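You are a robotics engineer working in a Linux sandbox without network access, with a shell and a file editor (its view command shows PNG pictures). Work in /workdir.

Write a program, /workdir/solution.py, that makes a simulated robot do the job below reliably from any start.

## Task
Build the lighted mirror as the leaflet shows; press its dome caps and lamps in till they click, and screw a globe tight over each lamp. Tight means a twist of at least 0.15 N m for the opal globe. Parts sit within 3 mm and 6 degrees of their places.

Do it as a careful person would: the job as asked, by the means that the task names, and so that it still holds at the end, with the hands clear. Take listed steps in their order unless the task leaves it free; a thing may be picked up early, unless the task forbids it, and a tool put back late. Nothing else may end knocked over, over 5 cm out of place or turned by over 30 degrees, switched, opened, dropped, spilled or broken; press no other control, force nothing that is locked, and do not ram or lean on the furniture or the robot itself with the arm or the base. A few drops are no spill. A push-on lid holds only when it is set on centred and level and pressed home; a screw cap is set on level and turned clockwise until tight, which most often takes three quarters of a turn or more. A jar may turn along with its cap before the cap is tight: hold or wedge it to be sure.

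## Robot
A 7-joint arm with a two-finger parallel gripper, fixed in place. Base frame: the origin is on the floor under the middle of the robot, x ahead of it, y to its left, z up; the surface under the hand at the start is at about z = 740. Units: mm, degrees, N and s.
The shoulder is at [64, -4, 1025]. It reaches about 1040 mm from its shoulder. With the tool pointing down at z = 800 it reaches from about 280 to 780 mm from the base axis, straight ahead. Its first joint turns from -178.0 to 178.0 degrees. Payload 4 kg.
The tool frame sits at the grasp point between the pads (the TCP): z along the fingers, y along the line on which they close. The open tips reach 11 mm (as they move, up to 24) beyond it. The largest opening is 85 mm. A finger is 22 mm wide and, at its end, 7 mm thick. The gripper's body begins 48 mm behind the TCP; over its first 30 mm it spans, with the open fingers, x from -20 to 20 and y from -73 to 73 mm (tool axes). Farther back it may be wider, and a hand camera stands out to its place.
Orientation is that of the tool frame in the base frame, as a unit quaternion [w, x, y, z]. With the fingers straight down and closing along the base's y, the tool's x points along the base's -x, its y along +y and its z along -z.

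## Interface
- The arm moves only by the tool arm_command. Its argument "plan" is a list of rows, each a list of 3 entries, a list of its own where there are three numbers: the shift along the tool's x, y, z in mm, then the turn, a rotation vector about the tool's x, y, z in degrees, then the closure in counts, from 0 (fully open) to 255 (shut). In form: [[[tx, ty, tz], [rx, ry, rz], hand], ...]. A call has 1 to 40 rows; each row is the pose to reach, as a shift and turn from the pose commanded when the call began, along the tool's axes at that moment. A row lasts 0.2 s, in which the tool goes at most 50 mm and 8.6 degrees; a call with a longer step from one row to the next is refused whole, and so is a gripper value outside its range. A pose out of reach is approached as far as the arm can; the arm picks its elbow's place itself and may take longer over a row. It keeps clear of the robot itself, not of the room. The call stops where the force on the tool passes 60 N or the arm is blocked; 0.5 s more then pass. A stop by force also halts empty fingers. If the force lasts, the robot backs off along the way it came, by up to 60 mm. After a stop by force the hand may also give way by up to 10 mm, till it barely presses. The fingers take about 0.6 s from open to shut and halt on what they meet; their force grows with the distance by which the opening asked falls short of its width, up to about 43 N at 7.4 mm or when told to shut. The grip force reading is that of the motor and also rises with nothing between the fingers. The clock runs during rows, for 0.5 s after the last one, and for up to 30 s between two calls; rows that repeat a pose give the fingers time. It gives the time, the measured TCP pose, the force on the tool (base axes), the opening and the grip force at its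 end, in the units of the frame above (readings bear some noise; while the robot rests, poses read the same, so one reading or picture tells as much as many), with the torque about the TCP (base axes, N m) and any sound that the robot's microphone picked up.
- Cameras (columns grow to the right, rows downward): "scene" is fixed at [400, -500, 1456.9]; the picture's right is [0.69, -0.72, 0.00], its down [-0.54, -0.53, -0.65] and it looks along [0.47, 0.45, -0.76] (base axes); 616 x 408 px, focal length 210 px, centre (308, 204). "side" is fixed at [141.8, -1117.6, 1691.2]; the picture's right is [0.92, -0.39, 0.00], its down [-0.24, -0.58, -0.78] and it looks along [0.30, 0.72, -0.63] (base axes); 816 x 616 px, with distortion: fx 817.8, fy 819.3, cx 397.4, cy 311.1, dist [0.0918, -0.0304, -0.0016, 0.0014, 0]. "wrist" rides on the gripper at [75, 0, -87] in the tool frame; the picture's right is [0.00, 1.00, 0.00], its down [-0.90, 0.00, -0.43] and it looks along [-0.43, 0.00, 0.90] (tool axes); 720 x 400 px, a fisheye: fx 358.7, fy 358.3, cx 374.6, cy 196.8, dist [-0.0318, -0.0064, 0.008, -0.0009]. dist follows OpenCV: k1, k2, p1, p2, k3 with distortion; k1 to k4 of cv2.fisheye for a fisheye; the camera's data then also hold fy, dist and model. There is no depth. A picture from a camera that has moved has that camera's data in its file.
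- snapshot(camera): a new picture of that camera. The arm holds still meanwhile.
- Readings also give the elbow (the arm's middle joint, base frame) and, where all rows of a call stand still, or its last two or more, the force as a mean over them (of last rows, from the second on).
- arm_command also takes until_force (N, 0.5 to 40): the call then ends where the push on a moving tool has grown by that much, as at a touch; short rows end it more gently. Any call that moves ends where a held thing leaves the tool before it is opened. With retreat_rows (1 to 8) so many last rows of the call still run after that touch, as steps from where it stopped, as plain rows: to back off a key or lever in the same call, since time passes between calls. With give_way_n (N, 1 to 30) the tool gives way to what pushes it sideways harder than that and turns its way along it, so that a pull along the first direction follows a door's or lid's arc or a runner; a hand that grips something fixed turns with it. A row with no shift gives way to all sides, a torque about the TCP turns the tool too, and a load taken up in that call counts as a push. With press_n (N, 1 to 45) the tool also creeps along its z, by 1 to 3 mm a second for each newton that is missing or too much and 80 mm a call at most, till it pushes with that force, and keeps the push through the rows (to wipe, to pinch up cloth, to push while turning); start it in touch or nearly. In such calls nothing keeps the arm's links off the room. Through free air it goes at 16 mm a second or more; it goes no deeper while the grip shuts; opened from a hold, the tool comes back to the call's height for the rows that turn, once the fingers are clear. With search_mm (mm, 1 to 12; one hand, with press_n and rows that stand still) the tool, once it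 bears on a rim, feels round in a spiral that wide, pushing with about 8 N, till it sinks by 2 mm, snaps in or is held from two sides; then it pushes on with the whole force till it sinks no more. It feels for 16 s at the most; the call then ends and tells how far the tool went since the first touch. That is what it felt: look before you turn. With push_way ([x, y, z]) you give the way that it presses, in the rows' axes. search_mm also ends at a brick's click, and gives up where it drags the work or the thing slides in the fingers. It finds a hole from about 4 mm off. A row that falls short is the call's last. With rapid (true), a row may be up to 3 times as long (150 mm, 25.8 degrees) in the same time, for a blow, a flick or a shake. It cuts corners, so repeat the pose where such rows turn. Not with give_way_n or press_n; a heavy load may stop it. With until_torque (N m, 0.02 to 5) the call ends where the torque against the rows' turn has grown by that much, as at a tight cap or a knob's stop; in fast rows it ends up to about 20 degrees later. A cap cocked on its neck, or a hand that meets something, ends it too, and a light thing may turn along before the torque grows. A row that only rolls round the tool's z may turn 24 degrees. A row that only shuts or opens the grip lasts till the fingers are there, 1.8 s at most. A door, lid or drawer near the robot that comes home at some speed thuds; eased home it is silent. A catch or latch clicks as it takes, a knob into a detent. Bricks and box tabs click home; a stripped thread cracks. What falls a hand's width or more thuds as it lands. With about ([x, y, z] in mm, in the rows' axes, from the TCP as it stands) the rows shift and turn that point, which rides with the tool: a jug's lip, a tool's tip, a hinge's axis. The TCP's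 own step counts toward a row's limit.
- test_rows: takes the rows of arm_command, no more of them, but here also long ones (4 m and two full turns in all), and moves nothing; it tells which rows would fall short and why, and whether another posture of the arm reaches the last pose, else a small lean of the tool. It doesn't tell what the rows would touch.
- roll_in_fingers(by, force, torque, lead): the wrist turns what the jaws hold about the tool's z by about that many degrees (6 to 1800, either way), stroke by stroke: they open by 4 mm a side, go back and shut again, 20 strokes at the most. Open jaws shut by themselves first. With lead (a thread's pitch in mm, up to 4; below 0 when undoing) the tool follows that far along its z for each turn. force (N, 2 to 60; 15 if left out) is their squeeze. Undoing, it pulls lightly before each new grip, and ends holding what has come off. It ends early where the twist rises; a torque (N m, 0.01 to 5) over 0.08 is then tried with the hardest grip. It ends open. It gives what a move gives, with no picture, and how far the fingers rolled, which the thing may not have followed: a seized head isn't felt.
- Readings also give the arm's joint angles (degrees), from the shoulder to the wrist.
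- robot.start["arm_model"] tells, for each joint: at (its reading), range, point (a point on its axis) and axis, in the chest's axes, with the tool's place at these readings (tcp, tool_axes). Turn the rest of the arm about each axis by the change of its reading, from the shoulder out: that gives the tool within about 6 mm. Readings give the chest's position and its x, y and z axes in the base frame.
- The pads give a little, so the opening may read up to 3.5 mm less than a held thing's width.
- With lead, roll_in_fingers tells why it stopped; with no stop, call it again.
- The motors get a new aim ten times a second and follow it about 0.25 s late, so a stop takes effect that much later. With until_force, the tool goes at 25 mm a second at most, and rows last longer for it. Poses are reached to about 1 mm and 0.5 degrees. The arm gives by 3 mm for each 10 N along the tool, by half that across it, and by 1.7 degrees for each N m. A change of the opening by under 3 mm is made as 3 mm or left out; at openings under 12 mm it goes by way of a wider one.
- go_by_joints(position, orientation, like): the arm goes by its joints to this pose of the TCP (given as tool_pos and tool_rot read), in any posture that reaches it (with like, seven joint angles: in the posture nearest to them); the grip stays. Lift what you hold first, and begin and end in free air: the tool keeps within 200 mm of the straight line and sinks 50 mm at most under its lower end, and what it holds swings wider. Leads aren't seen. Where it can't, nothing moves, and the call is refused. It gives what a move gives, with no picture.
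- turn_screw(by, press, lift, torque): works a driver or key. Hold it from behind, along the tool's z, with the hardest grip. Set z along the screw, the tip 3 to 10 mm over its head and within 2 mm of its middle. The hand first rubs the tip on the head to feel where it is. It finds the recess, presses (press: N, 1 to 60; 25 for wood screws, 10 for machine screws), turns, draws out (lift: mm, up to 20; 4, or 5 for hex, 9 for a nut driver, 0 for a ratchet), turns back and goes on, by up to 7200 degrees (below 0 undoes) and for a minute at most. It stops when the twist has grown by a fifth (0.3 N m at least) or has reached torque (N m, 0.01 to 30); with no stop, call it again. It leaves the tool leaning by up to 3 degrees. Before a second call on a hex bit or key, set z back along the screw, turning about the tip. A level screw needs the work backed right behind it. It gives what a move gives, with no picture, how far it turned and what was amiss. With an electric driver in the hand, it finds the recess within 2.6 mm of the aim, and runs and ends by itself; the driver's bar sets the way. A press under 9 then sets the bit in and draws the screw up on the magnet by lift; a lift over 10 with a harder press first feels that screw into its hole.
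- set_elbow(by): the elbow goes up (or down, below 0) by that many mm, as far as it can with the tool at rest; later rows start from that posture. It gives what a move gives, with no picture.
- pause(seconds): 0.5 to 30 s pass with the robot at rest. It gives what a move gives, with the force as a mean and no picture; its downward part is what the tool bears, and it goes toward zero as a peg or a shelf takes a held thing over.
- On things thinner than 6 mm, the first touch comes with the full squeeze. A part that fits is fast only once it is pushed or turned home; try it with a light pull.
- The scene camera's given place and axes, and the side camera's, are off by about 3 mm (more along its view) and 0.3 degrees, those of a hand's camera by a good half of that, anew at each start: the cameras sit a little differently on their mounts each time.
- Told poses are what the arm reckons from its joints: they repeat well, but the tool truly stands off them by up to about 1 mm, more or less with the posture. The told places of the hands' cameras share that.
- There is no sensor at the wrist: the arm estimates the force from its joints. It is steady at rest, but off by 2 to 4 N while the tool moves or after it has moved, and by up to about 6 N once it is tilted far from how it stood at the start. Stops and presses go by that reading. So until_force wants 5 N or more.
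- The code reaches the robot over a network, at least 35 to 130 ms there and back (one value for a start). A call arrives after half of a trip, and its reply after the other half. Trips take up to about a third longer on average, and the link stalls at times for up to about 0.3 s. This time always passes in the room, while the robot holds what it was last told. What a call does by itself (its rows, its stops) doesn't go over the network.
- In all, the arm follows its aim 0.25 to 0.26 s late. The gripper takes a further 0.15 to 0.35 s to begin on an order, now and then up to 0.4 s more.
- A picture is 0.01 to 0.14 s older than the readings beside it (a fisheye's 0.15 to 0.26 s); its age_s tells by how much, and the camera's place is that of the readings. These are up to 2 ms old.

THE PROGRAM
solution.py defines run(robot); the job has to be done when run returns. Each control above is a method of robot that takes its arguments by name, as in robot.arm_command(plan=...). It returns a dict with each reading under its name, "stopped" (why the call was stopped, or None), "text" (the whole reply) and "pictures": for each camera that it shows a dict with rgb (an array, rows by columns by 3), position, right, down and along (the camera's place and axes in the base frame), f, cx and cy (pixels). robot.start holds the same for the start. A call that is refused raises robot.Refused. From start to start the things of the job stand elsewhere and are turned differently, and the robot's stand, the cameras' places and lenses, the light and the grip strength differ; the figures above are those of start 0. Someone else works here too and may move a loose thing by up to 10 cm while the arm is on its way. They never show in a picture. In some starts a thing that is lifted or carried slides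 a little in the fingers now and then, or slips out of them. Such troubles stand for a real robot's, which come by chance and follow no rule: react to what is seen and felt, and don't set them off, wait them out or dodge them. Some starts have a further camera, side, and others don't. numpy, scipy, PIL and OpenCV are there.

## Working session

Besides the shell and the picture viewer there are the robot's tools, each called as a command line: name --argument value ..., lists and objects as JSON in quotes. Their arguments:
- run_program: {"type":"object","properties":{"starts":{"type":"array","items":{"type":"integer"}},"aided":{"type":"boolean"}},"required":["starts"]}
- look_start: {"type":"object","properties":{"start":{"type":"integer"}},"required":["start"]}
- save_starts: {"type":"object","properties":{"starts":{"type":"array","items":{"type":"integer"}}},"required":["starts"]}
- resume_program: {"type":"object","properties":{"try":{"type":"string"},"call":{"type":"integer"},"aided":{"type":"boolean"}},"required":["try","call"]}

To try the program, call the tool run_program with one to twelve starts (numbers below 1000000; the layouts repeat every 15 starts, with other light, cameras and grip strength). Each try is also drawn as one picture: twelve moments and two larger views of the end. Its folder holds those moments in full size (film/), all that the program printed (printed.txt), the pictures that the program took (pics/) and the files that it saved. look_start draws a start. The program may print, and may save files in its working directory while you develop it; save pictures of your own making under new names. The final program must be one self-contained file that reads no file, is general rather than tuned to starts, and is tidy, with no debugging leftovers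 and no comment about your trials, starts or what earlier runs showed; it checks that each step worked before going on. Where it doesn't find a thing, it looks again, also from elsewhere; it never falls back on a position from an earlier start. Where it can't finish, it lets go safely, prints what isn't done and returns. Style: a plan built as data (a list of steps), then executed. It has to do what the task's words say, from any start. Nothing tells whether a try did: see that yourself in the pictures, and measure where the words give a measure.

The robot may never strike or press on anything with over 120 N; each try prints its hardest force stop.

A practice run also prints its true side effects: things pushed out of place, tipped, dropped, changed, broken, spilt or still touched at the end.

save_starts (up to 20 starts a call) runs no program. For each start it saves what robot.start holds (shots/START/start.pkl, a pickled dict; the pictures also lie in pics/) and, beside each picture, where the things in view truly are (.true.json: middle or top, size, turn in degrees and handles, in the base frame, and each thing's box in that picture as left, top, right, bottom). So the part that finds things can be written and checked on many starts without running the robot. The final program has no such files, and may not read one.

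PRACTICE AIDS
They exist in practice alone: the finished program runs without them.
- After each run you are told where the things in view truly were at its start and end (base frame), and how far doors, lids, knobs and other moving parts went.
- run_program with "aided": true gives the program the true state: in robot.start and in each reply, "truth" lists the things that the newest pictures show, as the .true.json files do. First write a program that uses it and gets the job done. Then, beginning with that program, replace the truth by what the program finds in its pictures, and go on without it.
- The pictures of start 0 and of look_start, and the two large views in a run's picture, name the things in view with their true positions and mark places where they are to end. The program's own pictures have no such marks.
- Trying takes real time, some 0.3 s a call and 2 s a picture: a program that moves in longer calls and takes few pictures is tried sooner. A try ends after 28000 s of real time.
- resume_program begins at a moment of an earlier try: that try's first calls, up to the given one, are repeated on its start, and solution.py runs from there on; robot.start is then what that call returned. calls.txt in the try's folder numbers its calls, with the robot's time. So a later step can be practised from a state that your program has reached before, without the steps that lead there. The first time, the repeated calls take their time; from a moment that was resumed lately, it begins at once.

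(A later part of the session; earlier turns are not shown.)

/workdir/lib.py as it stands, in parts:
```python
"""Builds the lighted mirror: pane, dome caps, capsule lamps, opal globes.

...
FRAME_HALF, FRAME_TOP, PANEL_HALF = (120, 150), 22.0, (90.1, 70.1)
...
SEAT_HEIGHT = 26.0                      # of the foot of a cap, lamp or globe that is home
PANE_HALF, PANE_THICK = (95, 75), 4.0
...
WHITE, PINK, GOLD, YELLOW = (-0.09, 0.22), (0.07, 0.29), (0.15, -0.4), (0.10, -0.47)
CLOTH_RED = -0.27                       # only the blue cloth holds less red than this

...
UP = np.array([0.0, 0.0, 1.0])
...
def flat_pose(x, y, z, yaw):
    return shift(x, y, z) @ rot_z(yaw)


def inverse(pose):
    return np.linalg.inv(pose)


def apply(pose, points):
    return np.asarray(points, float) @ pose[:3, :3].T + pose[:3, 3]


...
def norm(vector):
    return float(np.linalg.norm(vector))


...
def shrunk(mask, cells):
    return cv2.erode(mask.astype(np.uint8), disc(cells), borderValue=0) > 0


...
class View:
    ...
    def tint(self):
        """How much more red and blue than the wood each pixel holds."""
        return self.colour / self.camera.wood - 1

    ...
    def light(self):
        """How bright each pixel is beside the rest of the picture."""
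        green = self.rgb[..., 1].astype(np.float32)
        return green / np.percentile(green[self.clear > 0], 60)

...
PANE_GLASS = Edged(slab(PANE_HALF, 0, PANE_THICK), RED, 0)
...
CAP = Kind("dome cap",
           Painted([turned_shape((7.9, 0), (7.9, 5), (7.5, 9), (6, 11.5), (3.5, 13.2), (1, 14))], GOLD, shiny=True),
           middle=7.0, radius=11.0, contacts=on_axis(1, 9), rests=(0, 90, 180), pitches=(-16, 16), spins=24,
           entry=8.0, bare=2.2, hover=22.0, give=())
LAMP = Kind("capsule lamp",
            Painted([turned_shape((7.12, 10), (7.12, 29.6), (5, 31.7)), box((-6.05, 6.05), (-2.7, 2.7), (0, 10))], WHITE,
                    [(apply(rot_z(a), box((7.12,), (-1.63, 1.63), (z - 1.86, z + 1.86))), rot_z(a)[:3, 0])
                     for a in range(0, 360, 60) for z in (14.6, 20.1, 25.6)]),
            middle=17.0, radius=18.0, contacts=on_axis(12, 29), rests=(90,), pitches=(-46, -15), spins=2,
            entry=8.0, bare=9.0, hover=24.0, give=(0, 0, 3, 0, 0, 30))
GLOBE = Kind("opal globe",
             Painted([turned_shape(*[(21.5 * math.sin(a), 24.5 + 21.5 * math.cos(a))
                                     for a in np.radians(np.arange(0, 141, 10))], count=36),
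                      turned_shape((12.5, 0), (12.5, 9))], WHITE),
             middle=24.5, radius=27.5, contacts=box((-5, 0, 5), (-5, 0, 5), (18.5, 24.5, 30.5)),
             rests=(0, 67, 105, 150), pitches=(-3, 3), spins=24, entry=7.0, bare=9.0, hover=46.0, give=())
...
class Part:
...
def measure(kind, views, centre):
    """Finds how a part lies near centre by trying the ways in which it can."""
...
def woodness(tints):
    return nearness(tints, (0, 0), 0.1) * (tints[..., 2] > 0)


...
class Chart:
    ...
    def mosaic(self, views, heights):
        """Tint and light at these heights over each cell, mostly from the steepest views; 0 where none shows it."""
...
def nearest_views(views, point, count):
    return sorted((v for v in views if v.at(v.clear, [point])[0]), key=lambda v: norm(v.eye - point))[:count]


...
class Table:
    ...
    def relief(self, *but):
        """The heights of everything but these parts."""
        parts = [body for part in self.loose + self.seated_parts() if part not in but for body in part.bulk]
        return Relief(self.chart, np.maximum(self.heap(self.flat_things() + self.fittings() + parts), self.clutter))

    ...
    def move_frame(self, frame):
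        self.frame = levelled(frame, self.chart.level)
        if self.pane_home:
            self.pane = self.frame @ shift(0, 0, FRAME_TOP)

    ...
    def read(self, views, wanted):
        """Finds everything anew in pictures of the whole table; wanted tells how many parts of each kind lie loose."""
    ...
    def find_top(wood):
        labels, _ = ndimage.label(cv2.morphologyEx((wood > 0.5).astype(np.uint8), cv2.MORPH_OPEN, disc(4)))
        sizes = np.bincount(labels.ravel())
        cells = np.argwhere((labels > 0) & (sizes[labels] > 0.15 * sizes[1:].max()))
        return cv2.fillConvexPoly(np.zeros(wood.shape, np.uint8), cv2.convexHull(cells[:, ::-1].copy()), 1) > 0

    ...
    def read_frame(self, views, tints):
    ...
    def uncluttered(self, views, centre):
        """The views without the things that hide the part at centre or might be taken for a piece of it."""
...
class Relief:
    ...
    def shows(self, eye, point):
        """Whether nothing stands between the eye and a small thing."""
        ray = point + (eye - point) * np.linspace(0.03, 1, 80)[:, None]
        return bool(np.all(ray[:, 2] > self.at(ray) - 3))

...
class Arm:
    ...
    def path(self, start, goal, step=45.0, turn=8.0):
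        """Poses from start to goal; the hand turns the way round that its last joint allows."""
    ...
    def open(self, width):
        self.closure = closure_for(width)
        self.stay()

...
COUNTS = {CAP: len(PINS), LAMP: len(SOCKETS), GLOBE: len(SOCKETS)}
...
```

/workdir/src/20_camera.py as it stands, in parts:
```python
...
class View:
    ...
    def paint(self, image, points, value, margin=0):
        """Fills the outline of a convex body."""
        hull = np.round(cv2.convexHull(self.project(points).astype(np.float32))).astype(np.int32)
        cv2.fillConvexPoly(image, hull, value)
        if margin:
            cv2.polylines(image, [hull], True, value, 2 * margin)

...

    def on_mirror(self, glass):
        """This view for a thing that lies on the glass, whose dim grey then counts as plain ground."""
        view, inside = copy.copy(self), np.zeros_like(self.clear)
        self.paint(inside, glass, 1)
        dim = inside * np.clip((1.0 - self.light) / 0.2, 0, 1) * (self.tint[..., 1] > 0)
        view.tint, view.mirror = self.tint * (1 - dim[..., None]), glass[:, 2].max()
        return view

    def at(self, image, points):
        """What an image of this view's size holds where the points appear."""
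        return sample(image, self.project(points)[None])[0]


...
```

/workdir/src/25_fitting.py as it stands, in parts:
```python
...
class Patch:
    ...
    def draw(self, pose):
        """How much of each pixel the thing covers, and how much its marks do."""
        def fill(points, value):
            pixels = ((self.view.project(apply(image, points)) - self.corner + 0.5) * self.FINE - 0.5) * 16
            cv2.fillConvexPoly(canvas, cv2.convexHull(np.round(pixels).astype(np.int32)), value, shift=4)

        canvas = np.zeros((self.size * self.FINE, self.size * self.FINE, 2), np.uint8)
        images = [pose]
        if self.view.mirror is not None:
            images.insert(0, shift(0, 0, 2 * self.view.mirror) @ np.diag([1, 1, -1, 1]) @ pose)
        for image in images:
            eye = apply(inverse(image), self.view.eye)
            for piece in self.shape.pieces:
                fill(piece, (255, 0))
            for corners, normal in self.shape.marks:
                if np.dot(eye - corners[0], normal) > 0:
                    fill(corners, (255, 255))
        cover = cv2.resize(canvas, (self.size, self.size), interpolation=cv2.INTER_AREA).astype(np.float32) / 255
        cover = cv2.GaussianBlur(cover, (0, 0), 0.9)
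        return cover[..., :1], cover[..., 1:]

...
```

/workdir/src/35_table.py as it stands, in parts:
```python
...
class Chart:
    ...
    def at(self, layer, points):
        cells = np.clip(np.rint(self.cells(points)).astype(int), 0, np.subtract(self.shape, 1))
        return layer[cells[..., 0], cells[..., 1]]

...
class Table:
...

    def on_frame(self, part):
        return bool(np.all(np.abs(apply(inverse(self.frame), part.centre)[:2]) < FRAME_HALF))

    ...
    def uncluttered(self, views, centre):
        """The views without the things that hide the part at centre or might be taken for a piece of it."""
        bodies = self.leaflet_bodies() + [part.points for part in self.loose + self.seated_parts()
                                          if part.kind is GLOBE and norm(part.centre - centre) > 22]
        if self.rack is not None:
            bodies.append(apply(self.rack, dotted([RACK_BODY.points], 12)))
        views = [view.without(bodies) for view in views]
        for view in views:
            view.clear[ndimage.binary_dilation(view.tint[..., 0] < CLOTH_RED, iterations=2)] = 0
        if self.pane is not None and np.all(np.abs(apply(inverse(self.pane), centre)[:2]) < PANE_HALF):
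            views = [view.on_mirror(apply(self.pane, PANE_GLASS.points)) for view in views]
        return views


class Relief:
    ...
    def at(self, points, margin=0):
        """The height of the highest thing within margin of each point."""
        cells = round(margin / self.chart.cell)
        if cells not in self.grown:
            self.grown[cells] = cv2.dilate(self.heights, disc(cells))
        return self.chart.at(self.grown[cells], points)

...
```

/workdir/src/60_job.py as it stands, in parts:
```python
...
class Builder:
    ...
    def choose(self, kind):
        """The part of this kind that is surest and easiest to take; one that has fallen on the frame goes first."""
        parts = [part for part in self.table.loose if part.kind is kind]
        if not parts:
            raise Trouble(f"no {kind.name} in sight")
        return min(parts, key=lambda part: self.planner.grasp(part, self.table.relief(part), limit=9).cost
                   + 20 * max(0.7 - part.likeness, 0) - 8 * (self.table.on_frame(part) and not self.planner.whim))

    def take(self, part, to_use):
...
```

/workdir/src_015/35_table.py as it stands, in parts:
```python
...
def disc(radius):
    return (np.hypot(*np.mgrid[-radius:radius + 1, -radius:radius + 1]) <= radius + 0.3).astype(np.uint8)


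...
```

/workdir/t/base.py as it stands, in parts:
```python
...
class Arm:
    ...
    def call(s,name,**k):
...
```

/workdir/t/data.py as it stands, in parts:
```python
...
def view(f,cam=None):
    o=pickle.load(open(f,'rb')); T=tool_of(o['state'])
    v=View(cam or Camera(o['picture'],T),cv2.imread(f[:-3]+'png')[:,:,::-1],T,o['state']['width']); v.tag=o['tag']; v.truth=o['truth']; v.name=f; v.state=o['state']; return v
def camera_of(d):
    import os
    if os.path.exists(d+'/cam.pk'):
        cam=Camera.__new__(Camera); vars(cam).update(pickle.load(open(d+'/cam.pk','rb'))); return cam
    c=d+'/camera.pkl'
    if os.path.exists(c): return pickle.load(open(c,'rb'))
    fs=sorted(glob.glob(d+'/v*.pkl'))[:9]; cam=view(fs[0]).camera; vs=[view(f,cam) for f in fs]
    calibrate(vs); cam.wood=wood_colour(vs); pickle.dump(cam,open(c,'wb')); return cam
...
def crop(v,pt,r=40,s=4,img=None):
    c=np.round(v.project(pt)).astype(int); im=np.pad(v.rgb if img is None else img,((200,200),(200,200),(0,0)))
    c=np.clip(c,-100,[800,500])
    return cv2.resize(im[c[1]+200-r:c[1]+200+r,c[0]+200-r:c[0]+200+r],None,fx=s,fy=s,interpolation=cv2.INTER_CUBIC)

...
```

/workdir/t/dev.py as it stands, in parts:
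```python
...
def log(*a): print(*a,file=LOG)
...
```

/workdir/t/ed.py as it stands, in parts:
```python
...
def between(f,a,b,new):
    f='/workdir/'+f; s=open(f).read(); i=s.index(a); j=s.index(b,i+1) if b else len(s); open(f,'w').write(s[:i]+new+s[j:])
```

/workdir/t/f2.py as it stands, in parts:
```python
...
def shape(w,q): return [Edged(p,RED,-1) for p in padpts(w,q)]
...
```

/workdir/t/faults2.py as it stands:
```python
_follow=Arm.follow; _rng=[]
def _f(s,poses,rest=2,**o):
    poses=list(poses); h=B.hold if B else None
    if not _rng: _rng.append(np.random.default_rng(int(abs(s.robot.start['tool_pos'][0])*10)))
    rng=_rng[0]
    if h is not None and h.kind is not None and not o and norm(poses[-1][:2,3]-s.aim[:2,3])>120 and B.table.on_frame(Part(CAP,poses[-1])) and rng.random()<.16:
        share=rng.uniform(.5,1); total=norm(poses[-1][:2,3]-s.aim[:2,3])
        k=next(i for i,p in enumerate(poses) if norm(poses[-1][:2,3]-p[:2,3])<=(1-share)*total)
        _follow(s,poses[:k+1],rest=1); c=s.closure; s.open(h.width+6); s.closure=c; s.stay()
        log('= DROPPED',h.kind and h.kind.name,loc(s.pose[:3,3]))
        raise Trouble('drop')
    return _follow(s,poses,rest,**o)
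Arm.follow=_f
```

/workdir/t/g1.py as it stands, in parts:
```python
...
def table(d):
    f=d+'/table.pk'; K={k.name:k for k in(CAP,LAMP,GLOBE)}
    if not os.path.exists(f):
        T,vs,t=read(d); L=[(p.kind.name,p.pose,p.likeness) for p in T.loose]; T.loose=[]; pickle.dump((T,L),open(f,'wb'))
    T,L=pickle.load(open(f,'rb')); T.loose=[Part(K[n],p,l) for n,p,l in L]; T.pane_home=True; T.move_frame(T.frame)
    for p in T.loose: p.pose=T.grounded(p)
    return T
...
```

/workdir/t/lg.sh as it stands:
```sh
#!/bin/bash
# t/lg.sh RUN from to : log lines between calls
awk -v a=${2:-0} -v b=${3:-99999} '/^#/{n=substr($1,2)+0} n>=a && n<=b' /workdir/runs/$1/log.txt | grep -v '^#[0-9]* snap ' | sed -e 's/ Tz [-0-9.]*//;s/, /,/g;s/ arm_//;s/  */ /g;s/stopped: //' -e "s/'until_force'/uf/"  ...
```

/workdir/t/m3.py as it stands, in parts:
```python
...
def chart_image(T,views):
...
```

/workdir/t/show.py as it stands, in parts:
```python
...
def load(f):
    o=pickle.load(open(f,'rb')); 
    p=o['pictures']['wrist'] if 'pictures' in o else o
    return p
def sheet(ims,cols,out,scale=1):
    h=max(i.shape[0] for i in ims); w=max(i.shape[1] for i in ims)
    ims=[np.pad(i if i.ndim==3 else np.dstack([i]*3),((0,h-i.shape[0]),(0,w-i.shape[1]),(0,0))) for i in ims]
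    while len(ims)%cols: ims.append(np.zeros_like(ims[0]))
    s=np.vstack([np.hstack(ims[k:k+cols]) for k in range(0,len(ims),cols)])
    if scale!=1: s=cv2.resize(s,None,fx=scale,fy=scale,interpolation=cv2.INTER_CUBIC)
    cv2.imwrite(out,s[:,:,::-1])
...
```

```bash
cd /workdir && cat > t/w4.py <<'E'
# full pictures by call number: RUN call...
from t.data import *
d='runs/'+sys.argv[1]; fs=sorted(glob.glob(d+'/v*.pkl')); ims=[]
for c in sys.argv[2:]:
    f=min(fs,key=lambda f:abs(int(f[-8:-4])-int(c))); im=cv2.imread(f[:-3]+'png')[:,:,::-1].copy(); cv2.putText(im,f[-8:-4],(5,20),0,.6,(255,0,0),2); ims.append(im)
sheet(ims,2,'v/a.png')
E
grep "snap part" runs/021_start44/log.txt | tail -4; grep "snap part" runs/021_start42/log.txt | tail -2; timeout 100 python3 - <<'E'
from t.data import *
import re
ims=[]
for d in ('021_start44','021_start42'):
    L=[int(l.split()[0][1:]) for l in open('runs/%s/log.txt'%d) if 'snap part' in l][-4:-2]
    ims+=[cv2.imread('runs/%s/v%04d.png'%(d,n))[:,:,::-1] for n in L]
sheet(ims,2,'v/a.png')
E
```

```text
#1238 snap part globe 837 98 767
#1242 snap part globe 837 98 767
#1283 snap part globe 835 100 771
#1287 snap part globe 835 100 771
#1291 snap part globe 837 276 766
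#1295 snap part globe 837 276 766
```

View /workdir/v/a.png

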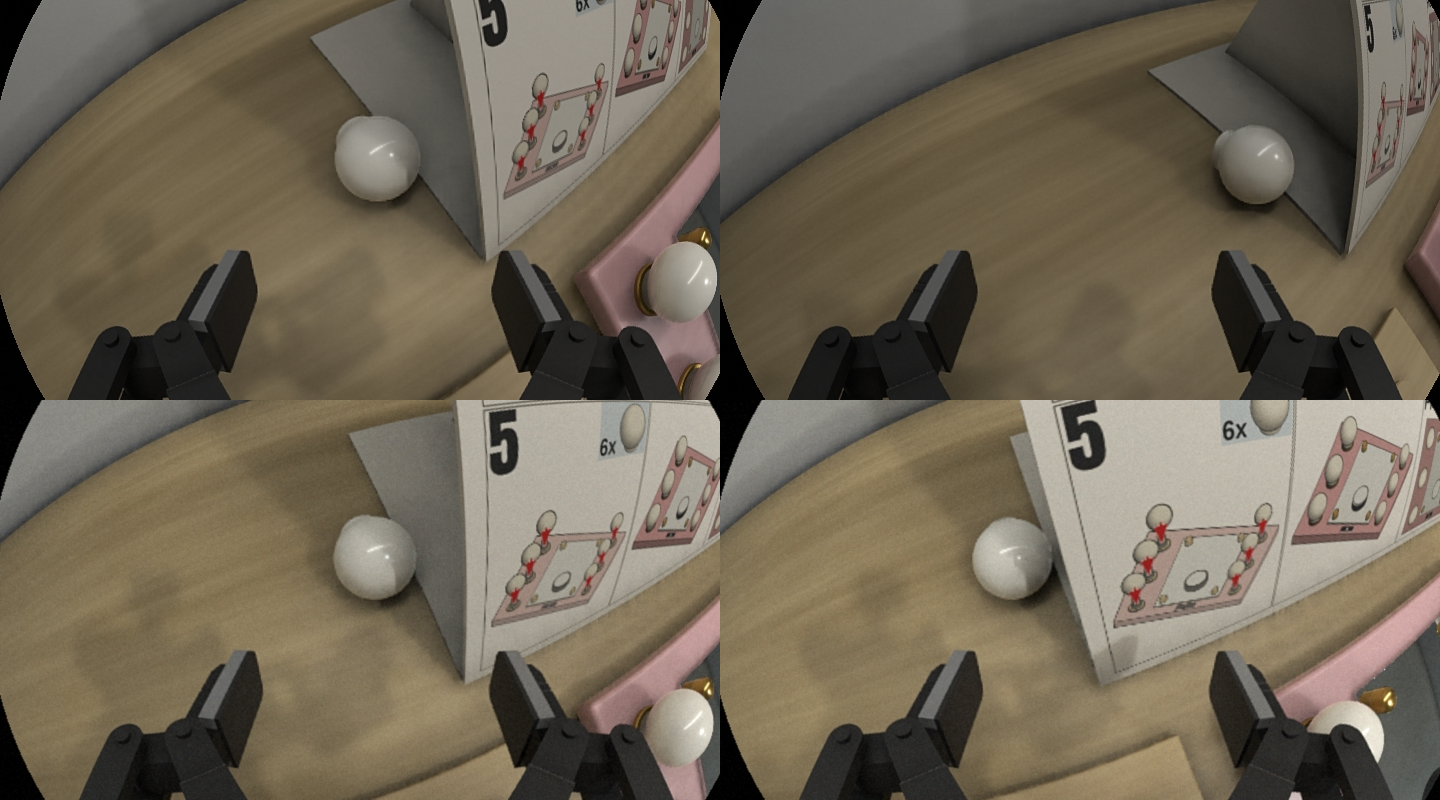

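```bash
cd /workdir && cat > t/w5.py <<'E'
# crops round a true point in the last survey of a run: RUN,x,y,z ...
from t.data import *
ims=[]
for a in sys.argv[1:]:
    r,*c=a.split(','); c=np.array(c,float); d='runs/'+r; cam=camera_of(d)
    fs=[f for f in sorted(glob.glob(d+'/v*.pkl'))[-60:] if pickle.load(open(f,'rb'))['tag']=='survey'][-12:]
    vs=nearest_views([view(f,cam) for f in fs],c,4)
    ims+=[crop(v,c,45,4) for v in vs]
sheet(ims,4,'v/a.png')
E
timeout 200 python3 -m t.w5 021_start37,619,-32,773 021_start40,565,25,780 021_start30,614,-142,789 021_start43,542,-150,788; F='s/mount \[[^]]*\]//; s/dome cap/c/g; s/capsule lamp/l/g; s/opal globe/g/g; s/array//g; s/= table \[[^]]*\]/T/; s/['"'"',]//g; s/  */ /g'; for s in 37 30; do echo "== $s"; awk '/^#/{n=substr($1,2)+0} /DROPPED|TROUBLE|= table|= rake/{print n, $0} /snap part/{l=$0} /TROUBLE/{if(l)print "     last",l; l=""}' runs/021_start$s/log.txt | sed "$F" | cut -c1-170 | tail -12; done
```

```text
== 37
832 T [(c 0 0) (l 1 1) (g 6 6)] [] weak []
838 !!! TROUBLE the l is not where it was
 last #838 snap part lamp 493 -812 747
879 T [(c 0 0) (l 1 1) (g 6 6)] [] weak []
885 !!! TROUBLE the l is not where it was
 last #885 snap part lamp 494 -809 746
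926 T [(c 0 0) (l 1 1) (g 6 6)] [] weak []
932 !!! TROUBLE the l is not where it was
 last #932 snap part lamp 495 -806 746
971 T [(c 0 0) (l 1 1) (g 6 6)] [] weak [(l ([ -56.6 -475.2 9.7]) 0.64)]
977 !!! TROUBLE the l is not where it was
 last #977 snap part lamp 509 -577 749
== 30
 last #1591 snap part globe 234 138 780
1636 T [(c 0 0) (l 0 0) (g 1 1)] [] weak [(g ([-382.3 -16.8 37.3]) 0.69)]
1646 !!! TROUBLE the g is not where it was
 last #1643 snap part globe 232 -115 777
1689 T [(c 0 0) (l 0 0) (g 1 1)] [] weak []
1695 !!! TROUBLE the g is not where it was
 last #1695 snap part globe 1026 -481 782
1735 T [(c 0 0) (l 0 0) (g 1 1)] [] weak []
1735 !!! TROUBLE no way to look at a part
1774 T [(c 0 0) (l 0 0) (g 1 1)] [] weak [(g ([-378.1 -130.6 43.1]) 0.68)]
1783 !!! TROUBLE the g is not where it was
 last #1780 snap part globe 235 -229 783
```

View /workdir/v/a.png

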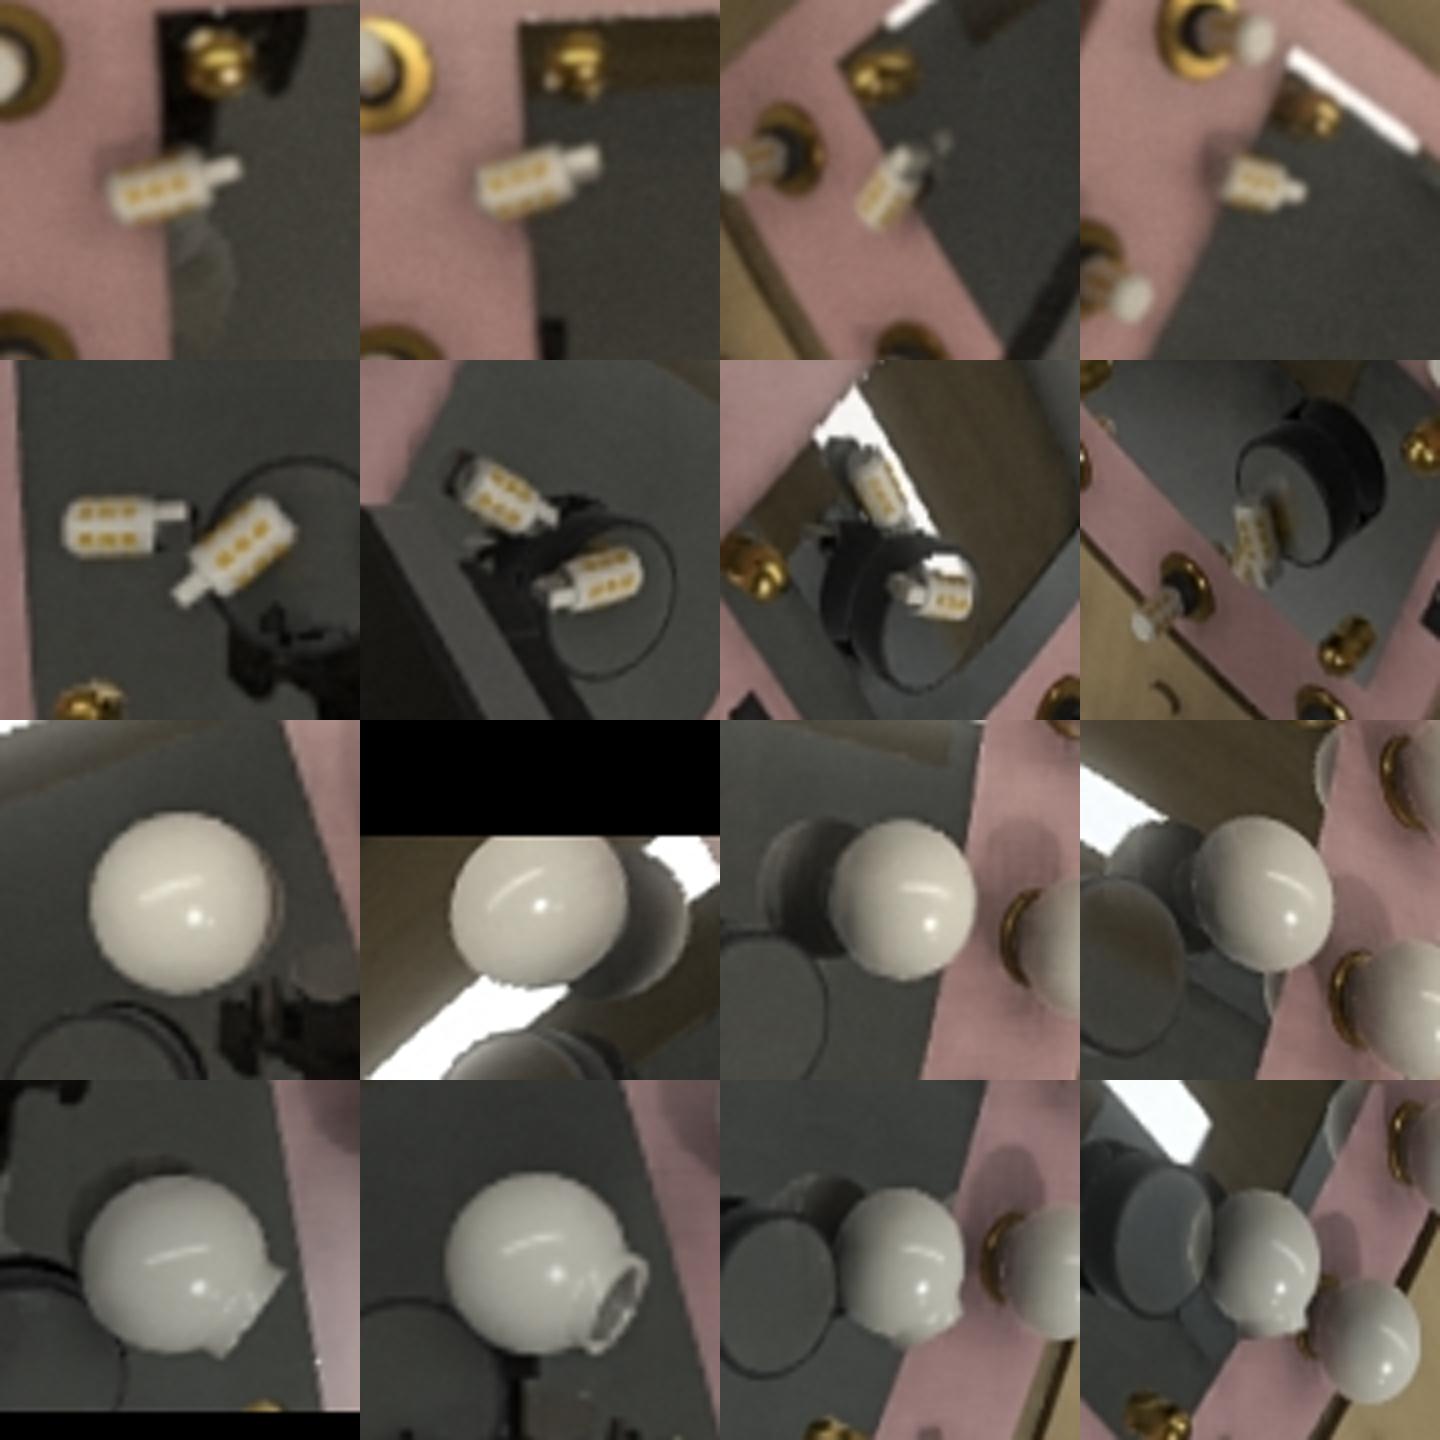

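```bash
cd /workdir && cat > t/m9.py <<'E'
# re-read later surveys of a run with the seated parts of that moment
from t.m3 import *
import re,os
K={k.name:k for k in(CAP,LAMP,GLOBE)}
def surveys(d):
    out=[]; seated={}; kind=at=None; snaps=[]
    for l in open(d+'/log.txt'):
        if l.startswith('=== STEP'):
            if at: seated[(kind,at)]=flat_pose(*at,SEAT_HEIGHT,90)
            kind=K.get(' '.join(l.split()[3:5])); at=None
        elif l.startswith('= present'): at=tuple(int(x) for x in re.findall(r'-?\d+',l)[:2])
        elif 'snap survey' in l: snaps.append(int(l.split()[0][1:]))
        elif l.startswith('= table'):
            out.append((snaps[-12:],dict(seated),kind is not None))
    return out
def later(d,k,first=None):
    cam=camera_of(d); snaps,seated,home=surveys(d)[k]; f=d+'/first.pk'
    if not os.path.exists(f):
        T,_,_=read(d); T.loose=[]; pickle.dump(T,open(f,'wb'))
    T=pickle.load(open(f,'rb')); T.pane_home=home; T.move_frame(T.frame); T.seated=seated
    vs=[view(d+'/v%04d.pkl'%n,cam) for n in snaps]
    return T,vs,{k:c-sum(q is k for q,_ in seated) for k,c in COUNTS.items()}
CASES={'021_start37':[(LAMP,619,-32,773)],'021_start40':[(LAMP,569,40,773),(LAMP,560,12,791)],'021_start33':[(LAMP,648,-96,773)],
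 '021_start30':[(GLOBE,614,-142,790)],'021_start35':[(GLOBE,475,-487,790)],'021_start41':[(GLOBE,580,39,790)],'021_start43':[(GLOBE,542,-150,788)]}
if __name__=='__main__':
    for r in sys.argv[2:] or CASES:
        for k in eval(sys.argv[1]):
            T,vs,w=later('runs/'+r,k); kind=CASES[r][0][0]; w={q:n*(q is kind) for q,n in w.items()}; t=time.time(); T.read(vs,w); I=inverse(T.frame)
            print(r,k,'%.0fs'%(time.time()-t),[(apply(I,p.centre).round().tolist(),round(p.likeness,2),round(p.tilt),min(round(norm(p.centre-c[1:])) for c in CASES[r])) for p in T.loose],flush=True)
E
cat > t/m10.py <<'E'
# measure at the true place of parts on the mirror
from t.m9 import *
ims=[]
for r in CASES:
  for kind,*c in CASES[r]:
    for k in (-1,-2):
        T,vs,w=later('runs/'+r,k); c=np.array(c,float); T.read_frame(vs,T.chart.mosaic(vs,20)); relief=T.relief()
        see=T.uncluttered(nearest_views([v for v in vs if relief.shows(v.eye,c+7*UP)],c,3),c); p=measure(kind,see,c+[2,-1,0])
        print(r,k,kind.name,(p.centre-c).round(1),'tilt %d like %.2f'%(p.tilt,p.likeness),flush=True)
        if k==-1:
          for v in (see+see)[:2]:
            t=np.clip(np.dstack([v.tint[...,0]*400+128,v.clear*128,v.tint[...,1]*400+128]),0,255).astype(np.uint8)
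            ims+=[crop(v,c,40,2),crop(v,c,40,2,t)]
sheet(ims,8,'v/a.png')
E
timeout 580 python3 -m t.m10
```

```text
021_start37 -1 capsule lamp [-6.6 -5.6 -5. ] tilt 111 like 0.53
021_start37 -2 capsule lamp [-8.7 -5.  -2.7] tilt 99 like 0.52
021_start40 -1 capsule lamp [-6.2 -8.8 -5.7] tilt 84 like 0.51
021_start40 -2 capsule lamp [ 3.4  0.9 -6. ] tilt 86 like 0.59
021_start40 -1 capsule lamp [ 0.7 -0.6  4.1] tilt 101 like 0.69
021_start40 -2 capsule lamp [6.8 7.2 4.6] tilt 101 like 0.43
021_start33 -1 capsule lamp [-0.6 -1.  -1.1] tilt 94 like 0.70
021_start33 -2 capsule lamp [-2.4  2.2  0.2] tilt 87 like 0.65
021_start30 -1 opal globe [  3.2   1.1 -16.9] tilt 93 like 0.59
021_start30 -2 opal globe [  0.9   2.1 -24.9] tilt 114 like 0.66
021_start35 -1 opal globe [ 0.9 -2.4 -8.8] tilt 95 like 0.66
021_start35 -2 opal globe [ -1.5  -3.2 -16.9] tilt 111 like 0.55
021_start41 -1 opal globe [ 1.1 -1.  -6.9] tilt 95 like 0.75
021_start41 -2 opal globe [  2.1  -1.4 -24.5] tilt 118 like 0.65
021_start43 -1 opal globe [ -3.1  -2.9 -10.8] tilt 94 like 0.64
021_start43 -2 opal globe [ -1.7  -3.  -19.1] tilt 113 like 0.39
```

View /workdir/v/a.png

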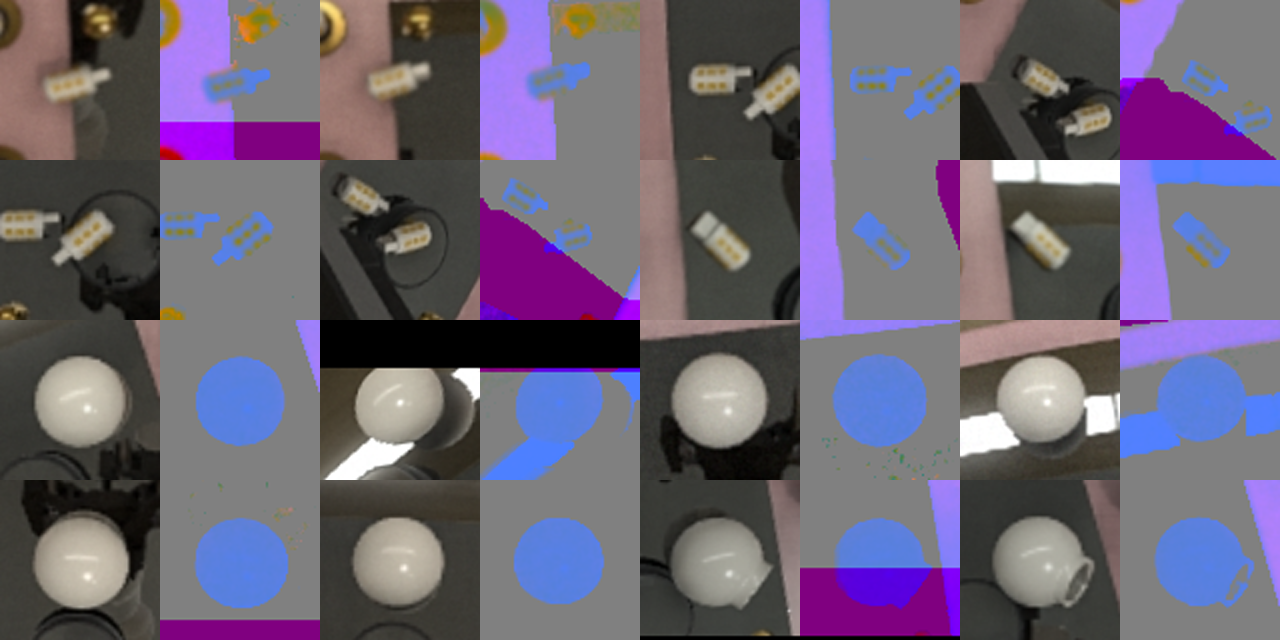

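```bash
cd /workdir && python3 - <<'E'
from t.ed import *
between('src/20_camera.py','    def on_mirror(self, glass):','    def at(self, image, points):','''    def on_frame(self, glass):
        """This view for a thing on the frame: pink and the glass's dim grey count as plain ground, glare as unseen."""
        view, inside = copy.copy(self), np.zeros_like(self.clear)
        self.paint(inside, glass, 1)
        dim = inside * np.clip((1.0 - self.light) / 0.2, 0, 1) * (self.tint[..., 1] > 0)
        white, pink = np.float32(WHITE), np.float32(PINK)
        share = np.clip(1.5 * (self.tint - white) @ (pink - white) / norm(pink - white) ** 2 - 0.25, 0, 1)
        view.tint, view.mirror = self.tint * (1 - np.maximum(dim, share))[..., None], glass[:, 2].max()
        glare = cv2.morphologyEx(inside * (self.rgb.min(-1) > 242), cv2.MORPH_OPEN, disc(1))
        view.clear = self.clear * (1 - cv2.dilate(glare, disc(2)))
        return view

''')
sub('src/25_fitting.py',"        if self.view.mirror is not None:\n","        if self.view.mirror is not None and self.shape.shiny:\n")
sub('src/35_table.py',"""        if self.pane is not None and np.all(np.abs(apply(inverse(self.pane), centre)[:2]) < PANE_HALF):
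            views = [view.on_mirror(apply(self.pane, PANE_GLASS.points)) for view in views]
""","""        if self.pane_home and self.on_frame(centre):
            views = [view.on_frame(apply(self.pane, PANE_GLASS.points)) for view in views]
""")
sub('src/35_table.py',"""    def on_frame(self, part):
        return bool(np.all(np.abs(apply(inverse(self.frame), part.centre)[:2]) < FRAME_HALF))""","""    def on_frame(self, point):
        return bool(np.all(np.abs(apply(inverse(self.frame), point)[:2]) < FRAME_HALF))""")
sub('src/60_job.py',"""                   + 20 * max(0.7 - part.likeness, 0) - 8 * (self.table.on_frame(part) and not self.planner.whim))""","""                   + 20 * max(0.7 - part.likeness, 0)
                   - 8 * (self.table.on_frame(part.centre) and not self.planner.whim))""")
sub('t/faults2.py',"on_frame(Part(CAP,poses[-1]))","on_frame(poses[-1][:3,3])")
E
./mk.sh t/dev.py t/devjob.py; timeout 580 python3 -m t.m10
```

```text
021_start37 -1 capsule lamp [-1.5  2.8  3.8] tilt 103 like 0.75
021_start37 -2 capsule lamp [7.1 4.6 0.3] tilt 106 like 0.57
021_start40 -1 capsule lamp [1.9 1.8 1.1] tilt 79 like 0.72
021_start40 -2 capsule lamp [10.2 -1.   1.1] tilt 96 like 0.54
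021_start40 -1 capsule lamp [-5.8 -6.8  1.9] tilt 98 like 0.63
021_start40 -2 capsule lamp [ 1.7 -0.7  2.3] tilt 90 like 0.85
021_start33 -1 capsule lamp [-1.2 -0.2  1.5] tilt 95 like 0.79
021_start33 -2 capsule lamp [-0.9 -0.2 -0. ] tilt 89 like 0.80
021_start30 -1 opal globe [-0.  -0.5  3.4] tilt 0 like 0.96
021_start30 -2 opal globe [-0.4 -0.2  4.4] tilt 0 like 0.98
021_start35 -1 opal globe [0.2 0.1 2.7] tilt 0 like 0.95
021_start35 -2 opal globe [0.4 0.1 2.5] tilt 0 like 0.92
021_start41 -1 opal globe [-0.1  0.3  2.9] tilt 0 like 0.94
021_start41 -2 opal globe [-0.1  0.5  2.9] tilt 0 like 1.00
021_start43 -1 opal globe [-0.5  1.   5.7] tilt 0 like 0.91
021_start43 -2 opal globe [0.5 1.1 5.1] tilt 0 like 0.77
```

View /workdir/v/a.png

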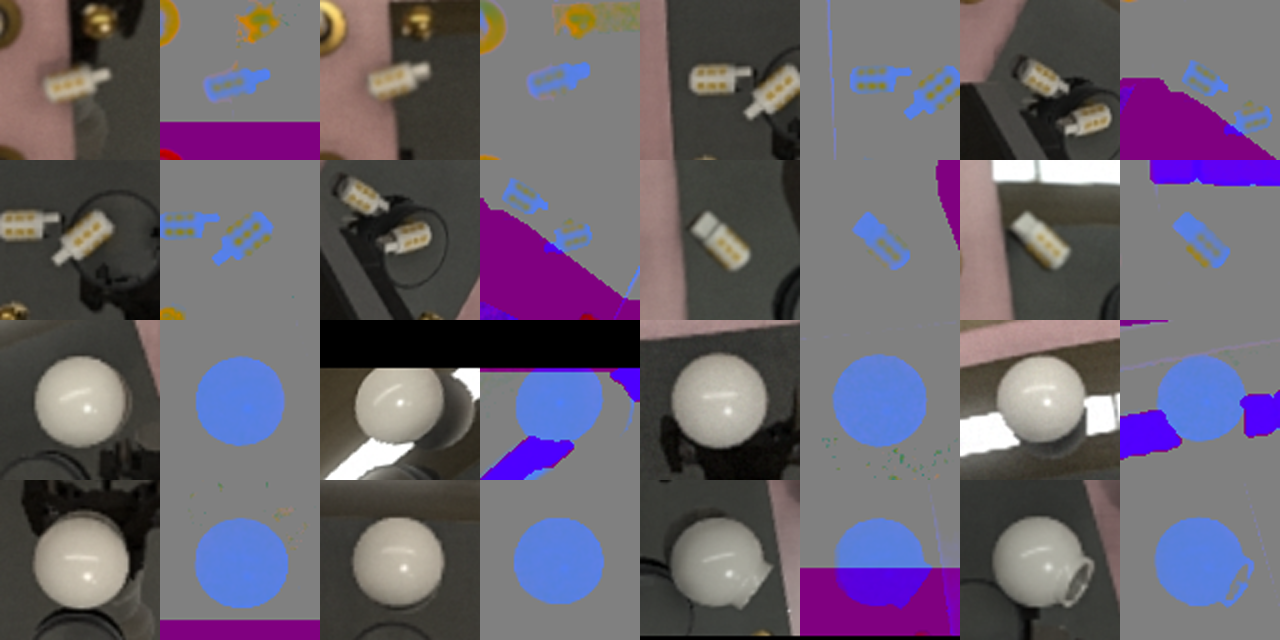

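```bash
cd /workdir && cat > t/m11.py <<'E'
from t.m9 import *
ims=[]
for a in sys.argv[1:]:
    r,k=a.split(','); T,vs,w=later('runs/'+r,int(k)); T.read(vs,w); im=chart_image(T,vs)
    top=T.find_top(woodness(T.chart.mosaic(vs,0))); e=cv2.resize((top&~shrunk(top,1)).astype(np.uint8),None,fx=2,fy=2,interpolation=0)[::-1,::-1]; im[e>0]=(0,0,255)
    ims.append(cv2.resize(im,None,fx=.5,fy=.5,interpolation=cv2.INTER_AREA))
    print(r,k,[(p.kind.name[-4:],apply(inverse(T.frame),p.centre).round().tolist(),round(p.likeness,2)) for p in T.loose if p.likeness<.9 or p.kind is not GLOBE or len(T.loose)==1])
sheet(ims,2,'v/a.png')
E
timeout 580 python3 -m t.m11 021_start37,-2 021_start39,-2 021_start30,-3 021_start43,-2 021_start33,-1 021_start35,-1
```

```text
021_start37 -2 [('lamp', [49.0, 73.0, 34.0], 0.75)]
021_start39 -2 [('lamp', [1.0, -716.0, 6.0], 0.95), ('lamp', [6.0, 383.0, 15.0], 0.75)]
021_start30 -3 [('lobe', [-0.0, -38.0, 53.0], 0.95)]
021_start43 -2 [('lobe', [492.0, -593.0, 27.0], 0.77)]
021_start33 -1 [('lamp', [4.0, 56.0, 34.0], 0.78)]
021_start35 -1 [('lobe', [61.0, -3.0, 53.0], 0.95)]
```

View /workdir/v/a.png

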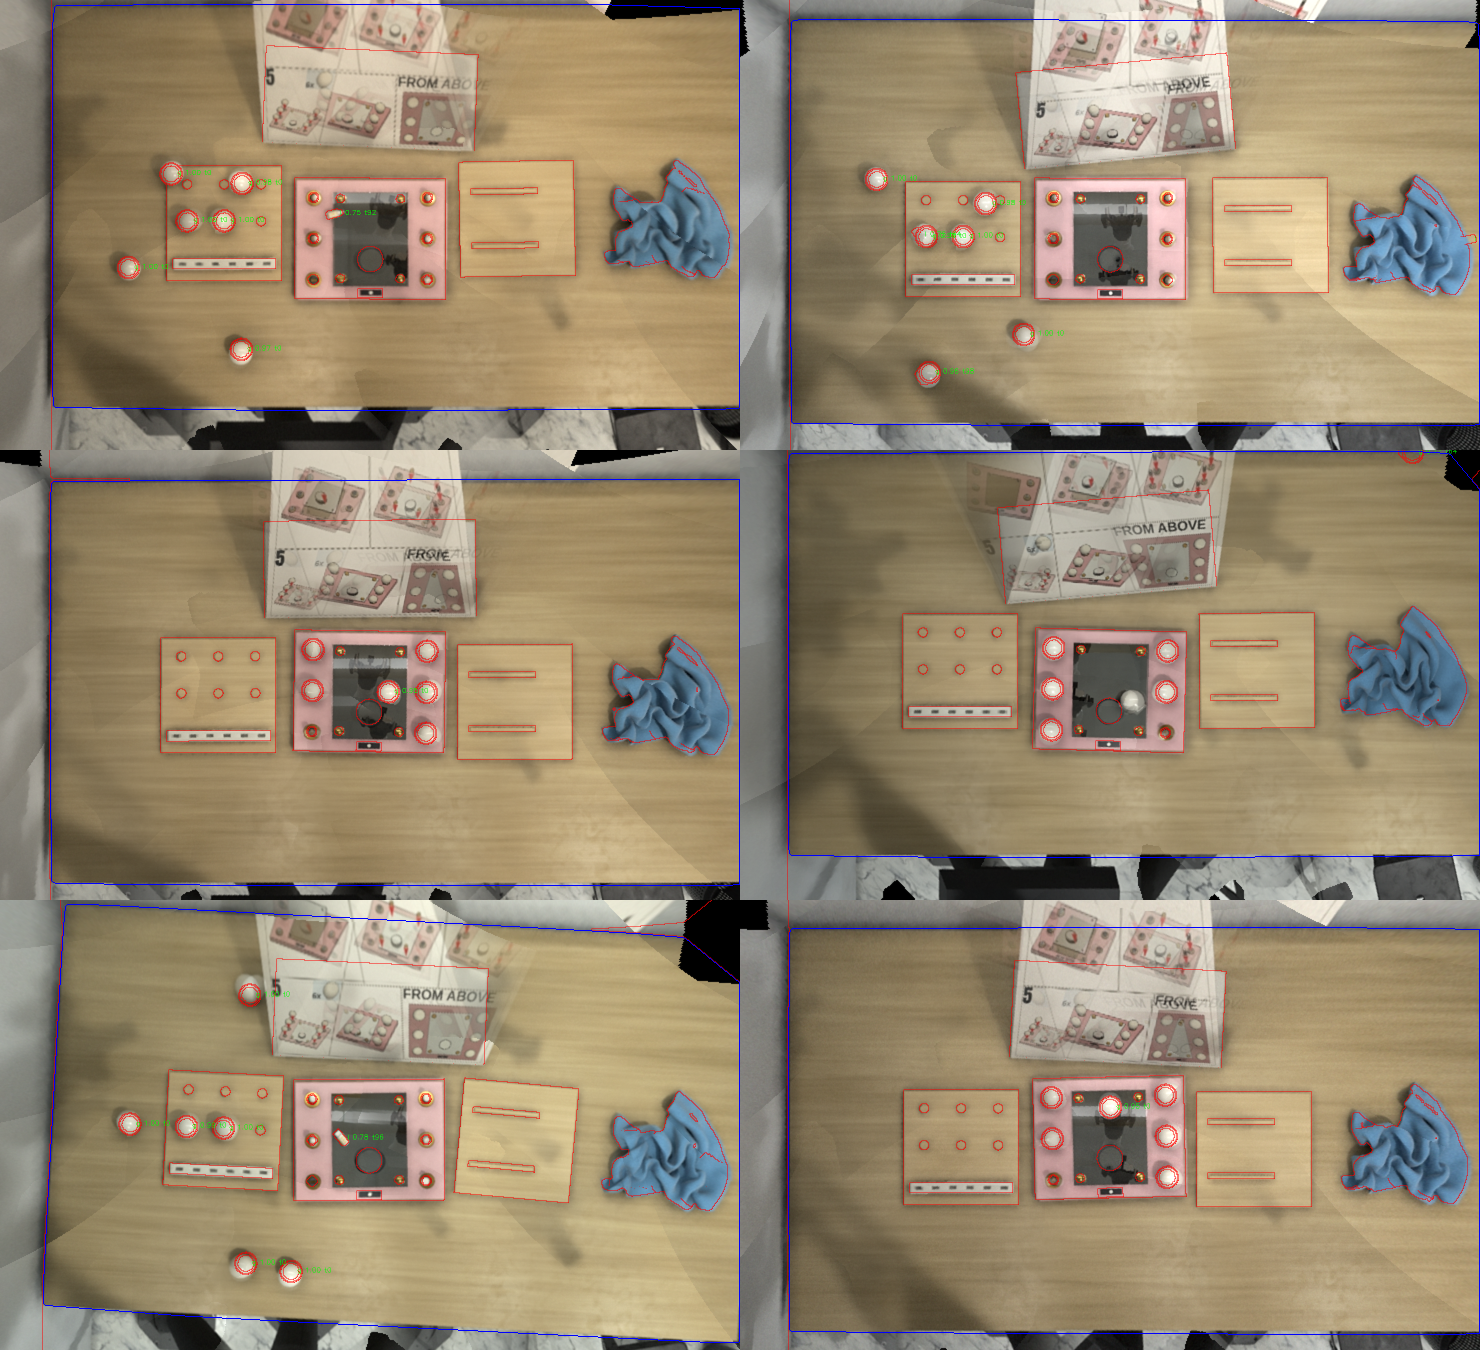

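```bash
cd /workdir && W=260 t/lg.sh 021_start39 549 558 | sed 's/ j \[[^]]*\]//' | grep -v "= refine\|frame fit"; timeout 100 python3 - <<'E'
import pickle,glob
last=None
for f in sorted(glob.glob('runs/021_start39/v*.pkl')):
    n=int(f[-8:-4])
    if n<380: continue
    tr=pickle.load(open(f,'rb'))['truth'] or []
    L=sorted((tuple(int(x) for x in t['centre']),t['tilt']) for t in tr if 'lamp' in t['name'] and not(abs(t['centre'][2]-782)<2 and t['tilt']<3))
    if L and L!=last: print(n,L); last=L
E
```

```text
#550 27 t 877.2 r1467 [511.3,-49.9,832.4] F [1.5,3.7,16.8] w 14.0
#551 3 t 878.4 r1470 [510.9,-50.6,825.7] F [2.1,2.8,20.3] w 14.0 heard: snap
= truth-hold in tool axes [-4. -0.5 -4.7] tilt 0 (mine 0.1) yaw 88.0 (mine 89.6)
#553 3 t 879.9 r1473 [510.8,-50.6,817.5] F [2.0,1.6,20.7] w 13.5
= present (-82,-114) at [-90. -94.9 60.4] head 112 pitch -45
#554 13 {uf: 7.0} t 881.6 r1476 [509.1,-46.4,811.1] F [0.8,7.1,1.4] w 4.8 stopped in row 6: TOUCH
= lowered 10.7 [-1.3 3. ]
#555 10 {'press_n': 10,'search_mm': 3} t 894.9 r1499 [502.9,-39.0,801.4] F [0.9,2.6,-0.4] w 0.0 the tool went since the first touch: [-6.0,7.7,-9.9] heard: thud stopped in row 10: the held thing left the tool; the commanded pose is no
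!!! TROUBLE the hand has slid off the place
#556 1 t 896.1 r1500 [502.9,-39.0,801.5] F [1.1,2.7,-0.7] w 8.0 heard: thud
#557 6 t 897.9 r1502 [502.7,-39.2,851.9] F [3.0,3.1,-2.3] w 8.0
384 [((436, -276, 792), 90), ((777, 374, 747), 90)]
395 [((497, -163, 755), 89), ((777, 374, 747), 90)]
443 [((497, -163, 800), 90), ((777, 374, 747), 90)]
452 [((437, -277, 747), 90), ((777, 374, 747), 90)]
463 [((437, -278, 792), 90), ((777, 374, 747), 90)]
480 [((777, 374, 747), 90)]
527 [((777, 373, 792), 90)]
536 [((445, 323, 747), 90)]
547 [((444, 323, 793), 90)]
552 [((518, -69, 814), 0)]
560 [((105, -180, 53), 90)]
```

```bash
cd /workdir && timeout 100 python3 - <<'E'
import re,glob,numpy as np
F=[]
for f in glob.glob('runs/0[12][016]_start*/log.txt'):
    for l in open(f):
        m=re.match(r'#(\d+) arm_ (\d+)  t .* F \[([^]]*)\]',l)
        if m and int(m[2])>8: F.append((np.linalg.norm(eval(m[3])),f[5:16],m[1]))
F.sort(reverse=True); print(len(F),[(round(a,1),b,c) for a,b,c in F[:14]])
E
python3 - <<'E'
from t.ed import *
sub('src/20_camera.py',"dim = inside * np.clip((1.0 - self.light) / 0.2, 0, 1) * (self.tint[..., 1] > 0)","dim = inside * np.clip((DIM - self.light) / 0.2, 0, 1) * (self.tint[..., 1] > 0)")
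sub('src/05_sizes.py',"CLOTH_RED =","DIM = 1.0\nCLOTH_RED =")
E
./mk.sh; cat > t/m12.py <<'E'
from t.m9 import *
import lib
for r in list(CASES)[:3]:
  for kind,*c in CASES[r]:
    for k in (-1,-2,-3):
        T,vs,w=later('runs/'+r,k); c=np.array(c,float); T.read_frame(vs,T.chart.mosaic(vs,20)); relief=T.relief(); s=''
        near=nearest_views([v for v in vs if relief.shows(v.eye,c+7*UP)],c,3)
        for lib.DIM in (1.0,.85,.7):
            p=measure(kind,T.uncluttered(near,c),c+[2,-1,0]); s+=' | %4.1f t%3d %.2f'%(norm(p.centre-c),p.tilt,p.likeness)
        g=apply(T.pane,PANE_GLASS.points); ins=np.zeros_like(near[0].clear); near[0].paint(ins,g,1)
        print(r,k,s,'glass light',np.percentile(near[0].light[ins*near[0].clear>0],[50,80]),flush=True)
E
timeout 500 python3 -m t.m12
```

```text
4250 [(np.float64(17.3), '021_start39', '550'), (np.float64(14.4), '021_start44', '675'), (np.float64(13.5), '021_start32', '527'), (np.float64(12.4), '021_start44', '1101'), (np.float64(12.2), '016_start14', '839'), (np.float64(11.7), '020_start29', '202'), (np.float64(8.9), '016_start10', '1057'), (np.float64(8.7), '021_start40', '922'), (np.float64(8.5), '016_start10', '866'), (np.float64(7.8), '021_start37', '795'), (np.float64(7.7), '020_start22', '611'), (np.float64(7.5), '021_start40', '401'), (np.float64(7.3), '021_start40', '731'), (np.float64(6.7), '021_start37', '512')]
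021_start37 -1  |  4.9 t103 0.75 |  3.9 t106 0.78 |  3.4 t101 0.75 glass light [0.53 0.56]
021_start37 -2  |  8.4 t106 0.57 |  7.9 t106 0.58 | 11.3 t 97 0.60 glass light [0.58 0.81]
021_start37 -3  |  8.6 t102 0.56 |  8.3 t103 0.58 |  6.1 t109 0.57 glass light [0.54 0.58]
021_start40 -1  |  2.8 t 79 0.72 |  2.9 t 80 0.75 |  8.1 t 92 0.32 glass light [0.55 0.69]
021_start40 -2  | 10.3 t 96 0.54 | 10.0 t 96 0.54 | 10.2 t100 0.33 glass light [0.59 0.64]
021_start40 -3  |  3.3 t 87 0.73 |  3.3 t 88 0.76 |  9.2 t 89 0.42 glass light [0.49 0.61]
021_start40 -1  |  9.1 t 98 0.63 |  4.7 t100 0.72 |  3.8 t 92 0.60 glass light [0.55 0.69]
021_start40 -2  |  2.9 t 90 0.85 |  3.0 t 88 0.87 |  2.8 t 92 0.80 glass light [0.59 0.64]
021_start40 -3  |  2.7 t 93 0.86 |  2.9 t 93 0.87 |  3.1 t 82 0.80 glass light [0.49 0.61]
021_start33 -1  |  1.9 t 95 0.79 |  2.4 t 93 0.78 |  8.5 t 99 0.58 glass light [0.55 0.59]
021_start33 -2  |  0.9 t 89 0.80 |  1.2 t 87 0.81 |  7.7 t109 0.59 glass light [0.5  0.54]
021_start33 -3  |  1.0 t100 0.77 |  3.3 t 93 0.74 |  2.0 t100 0.64 glass light [0.56 0.6 ]
```

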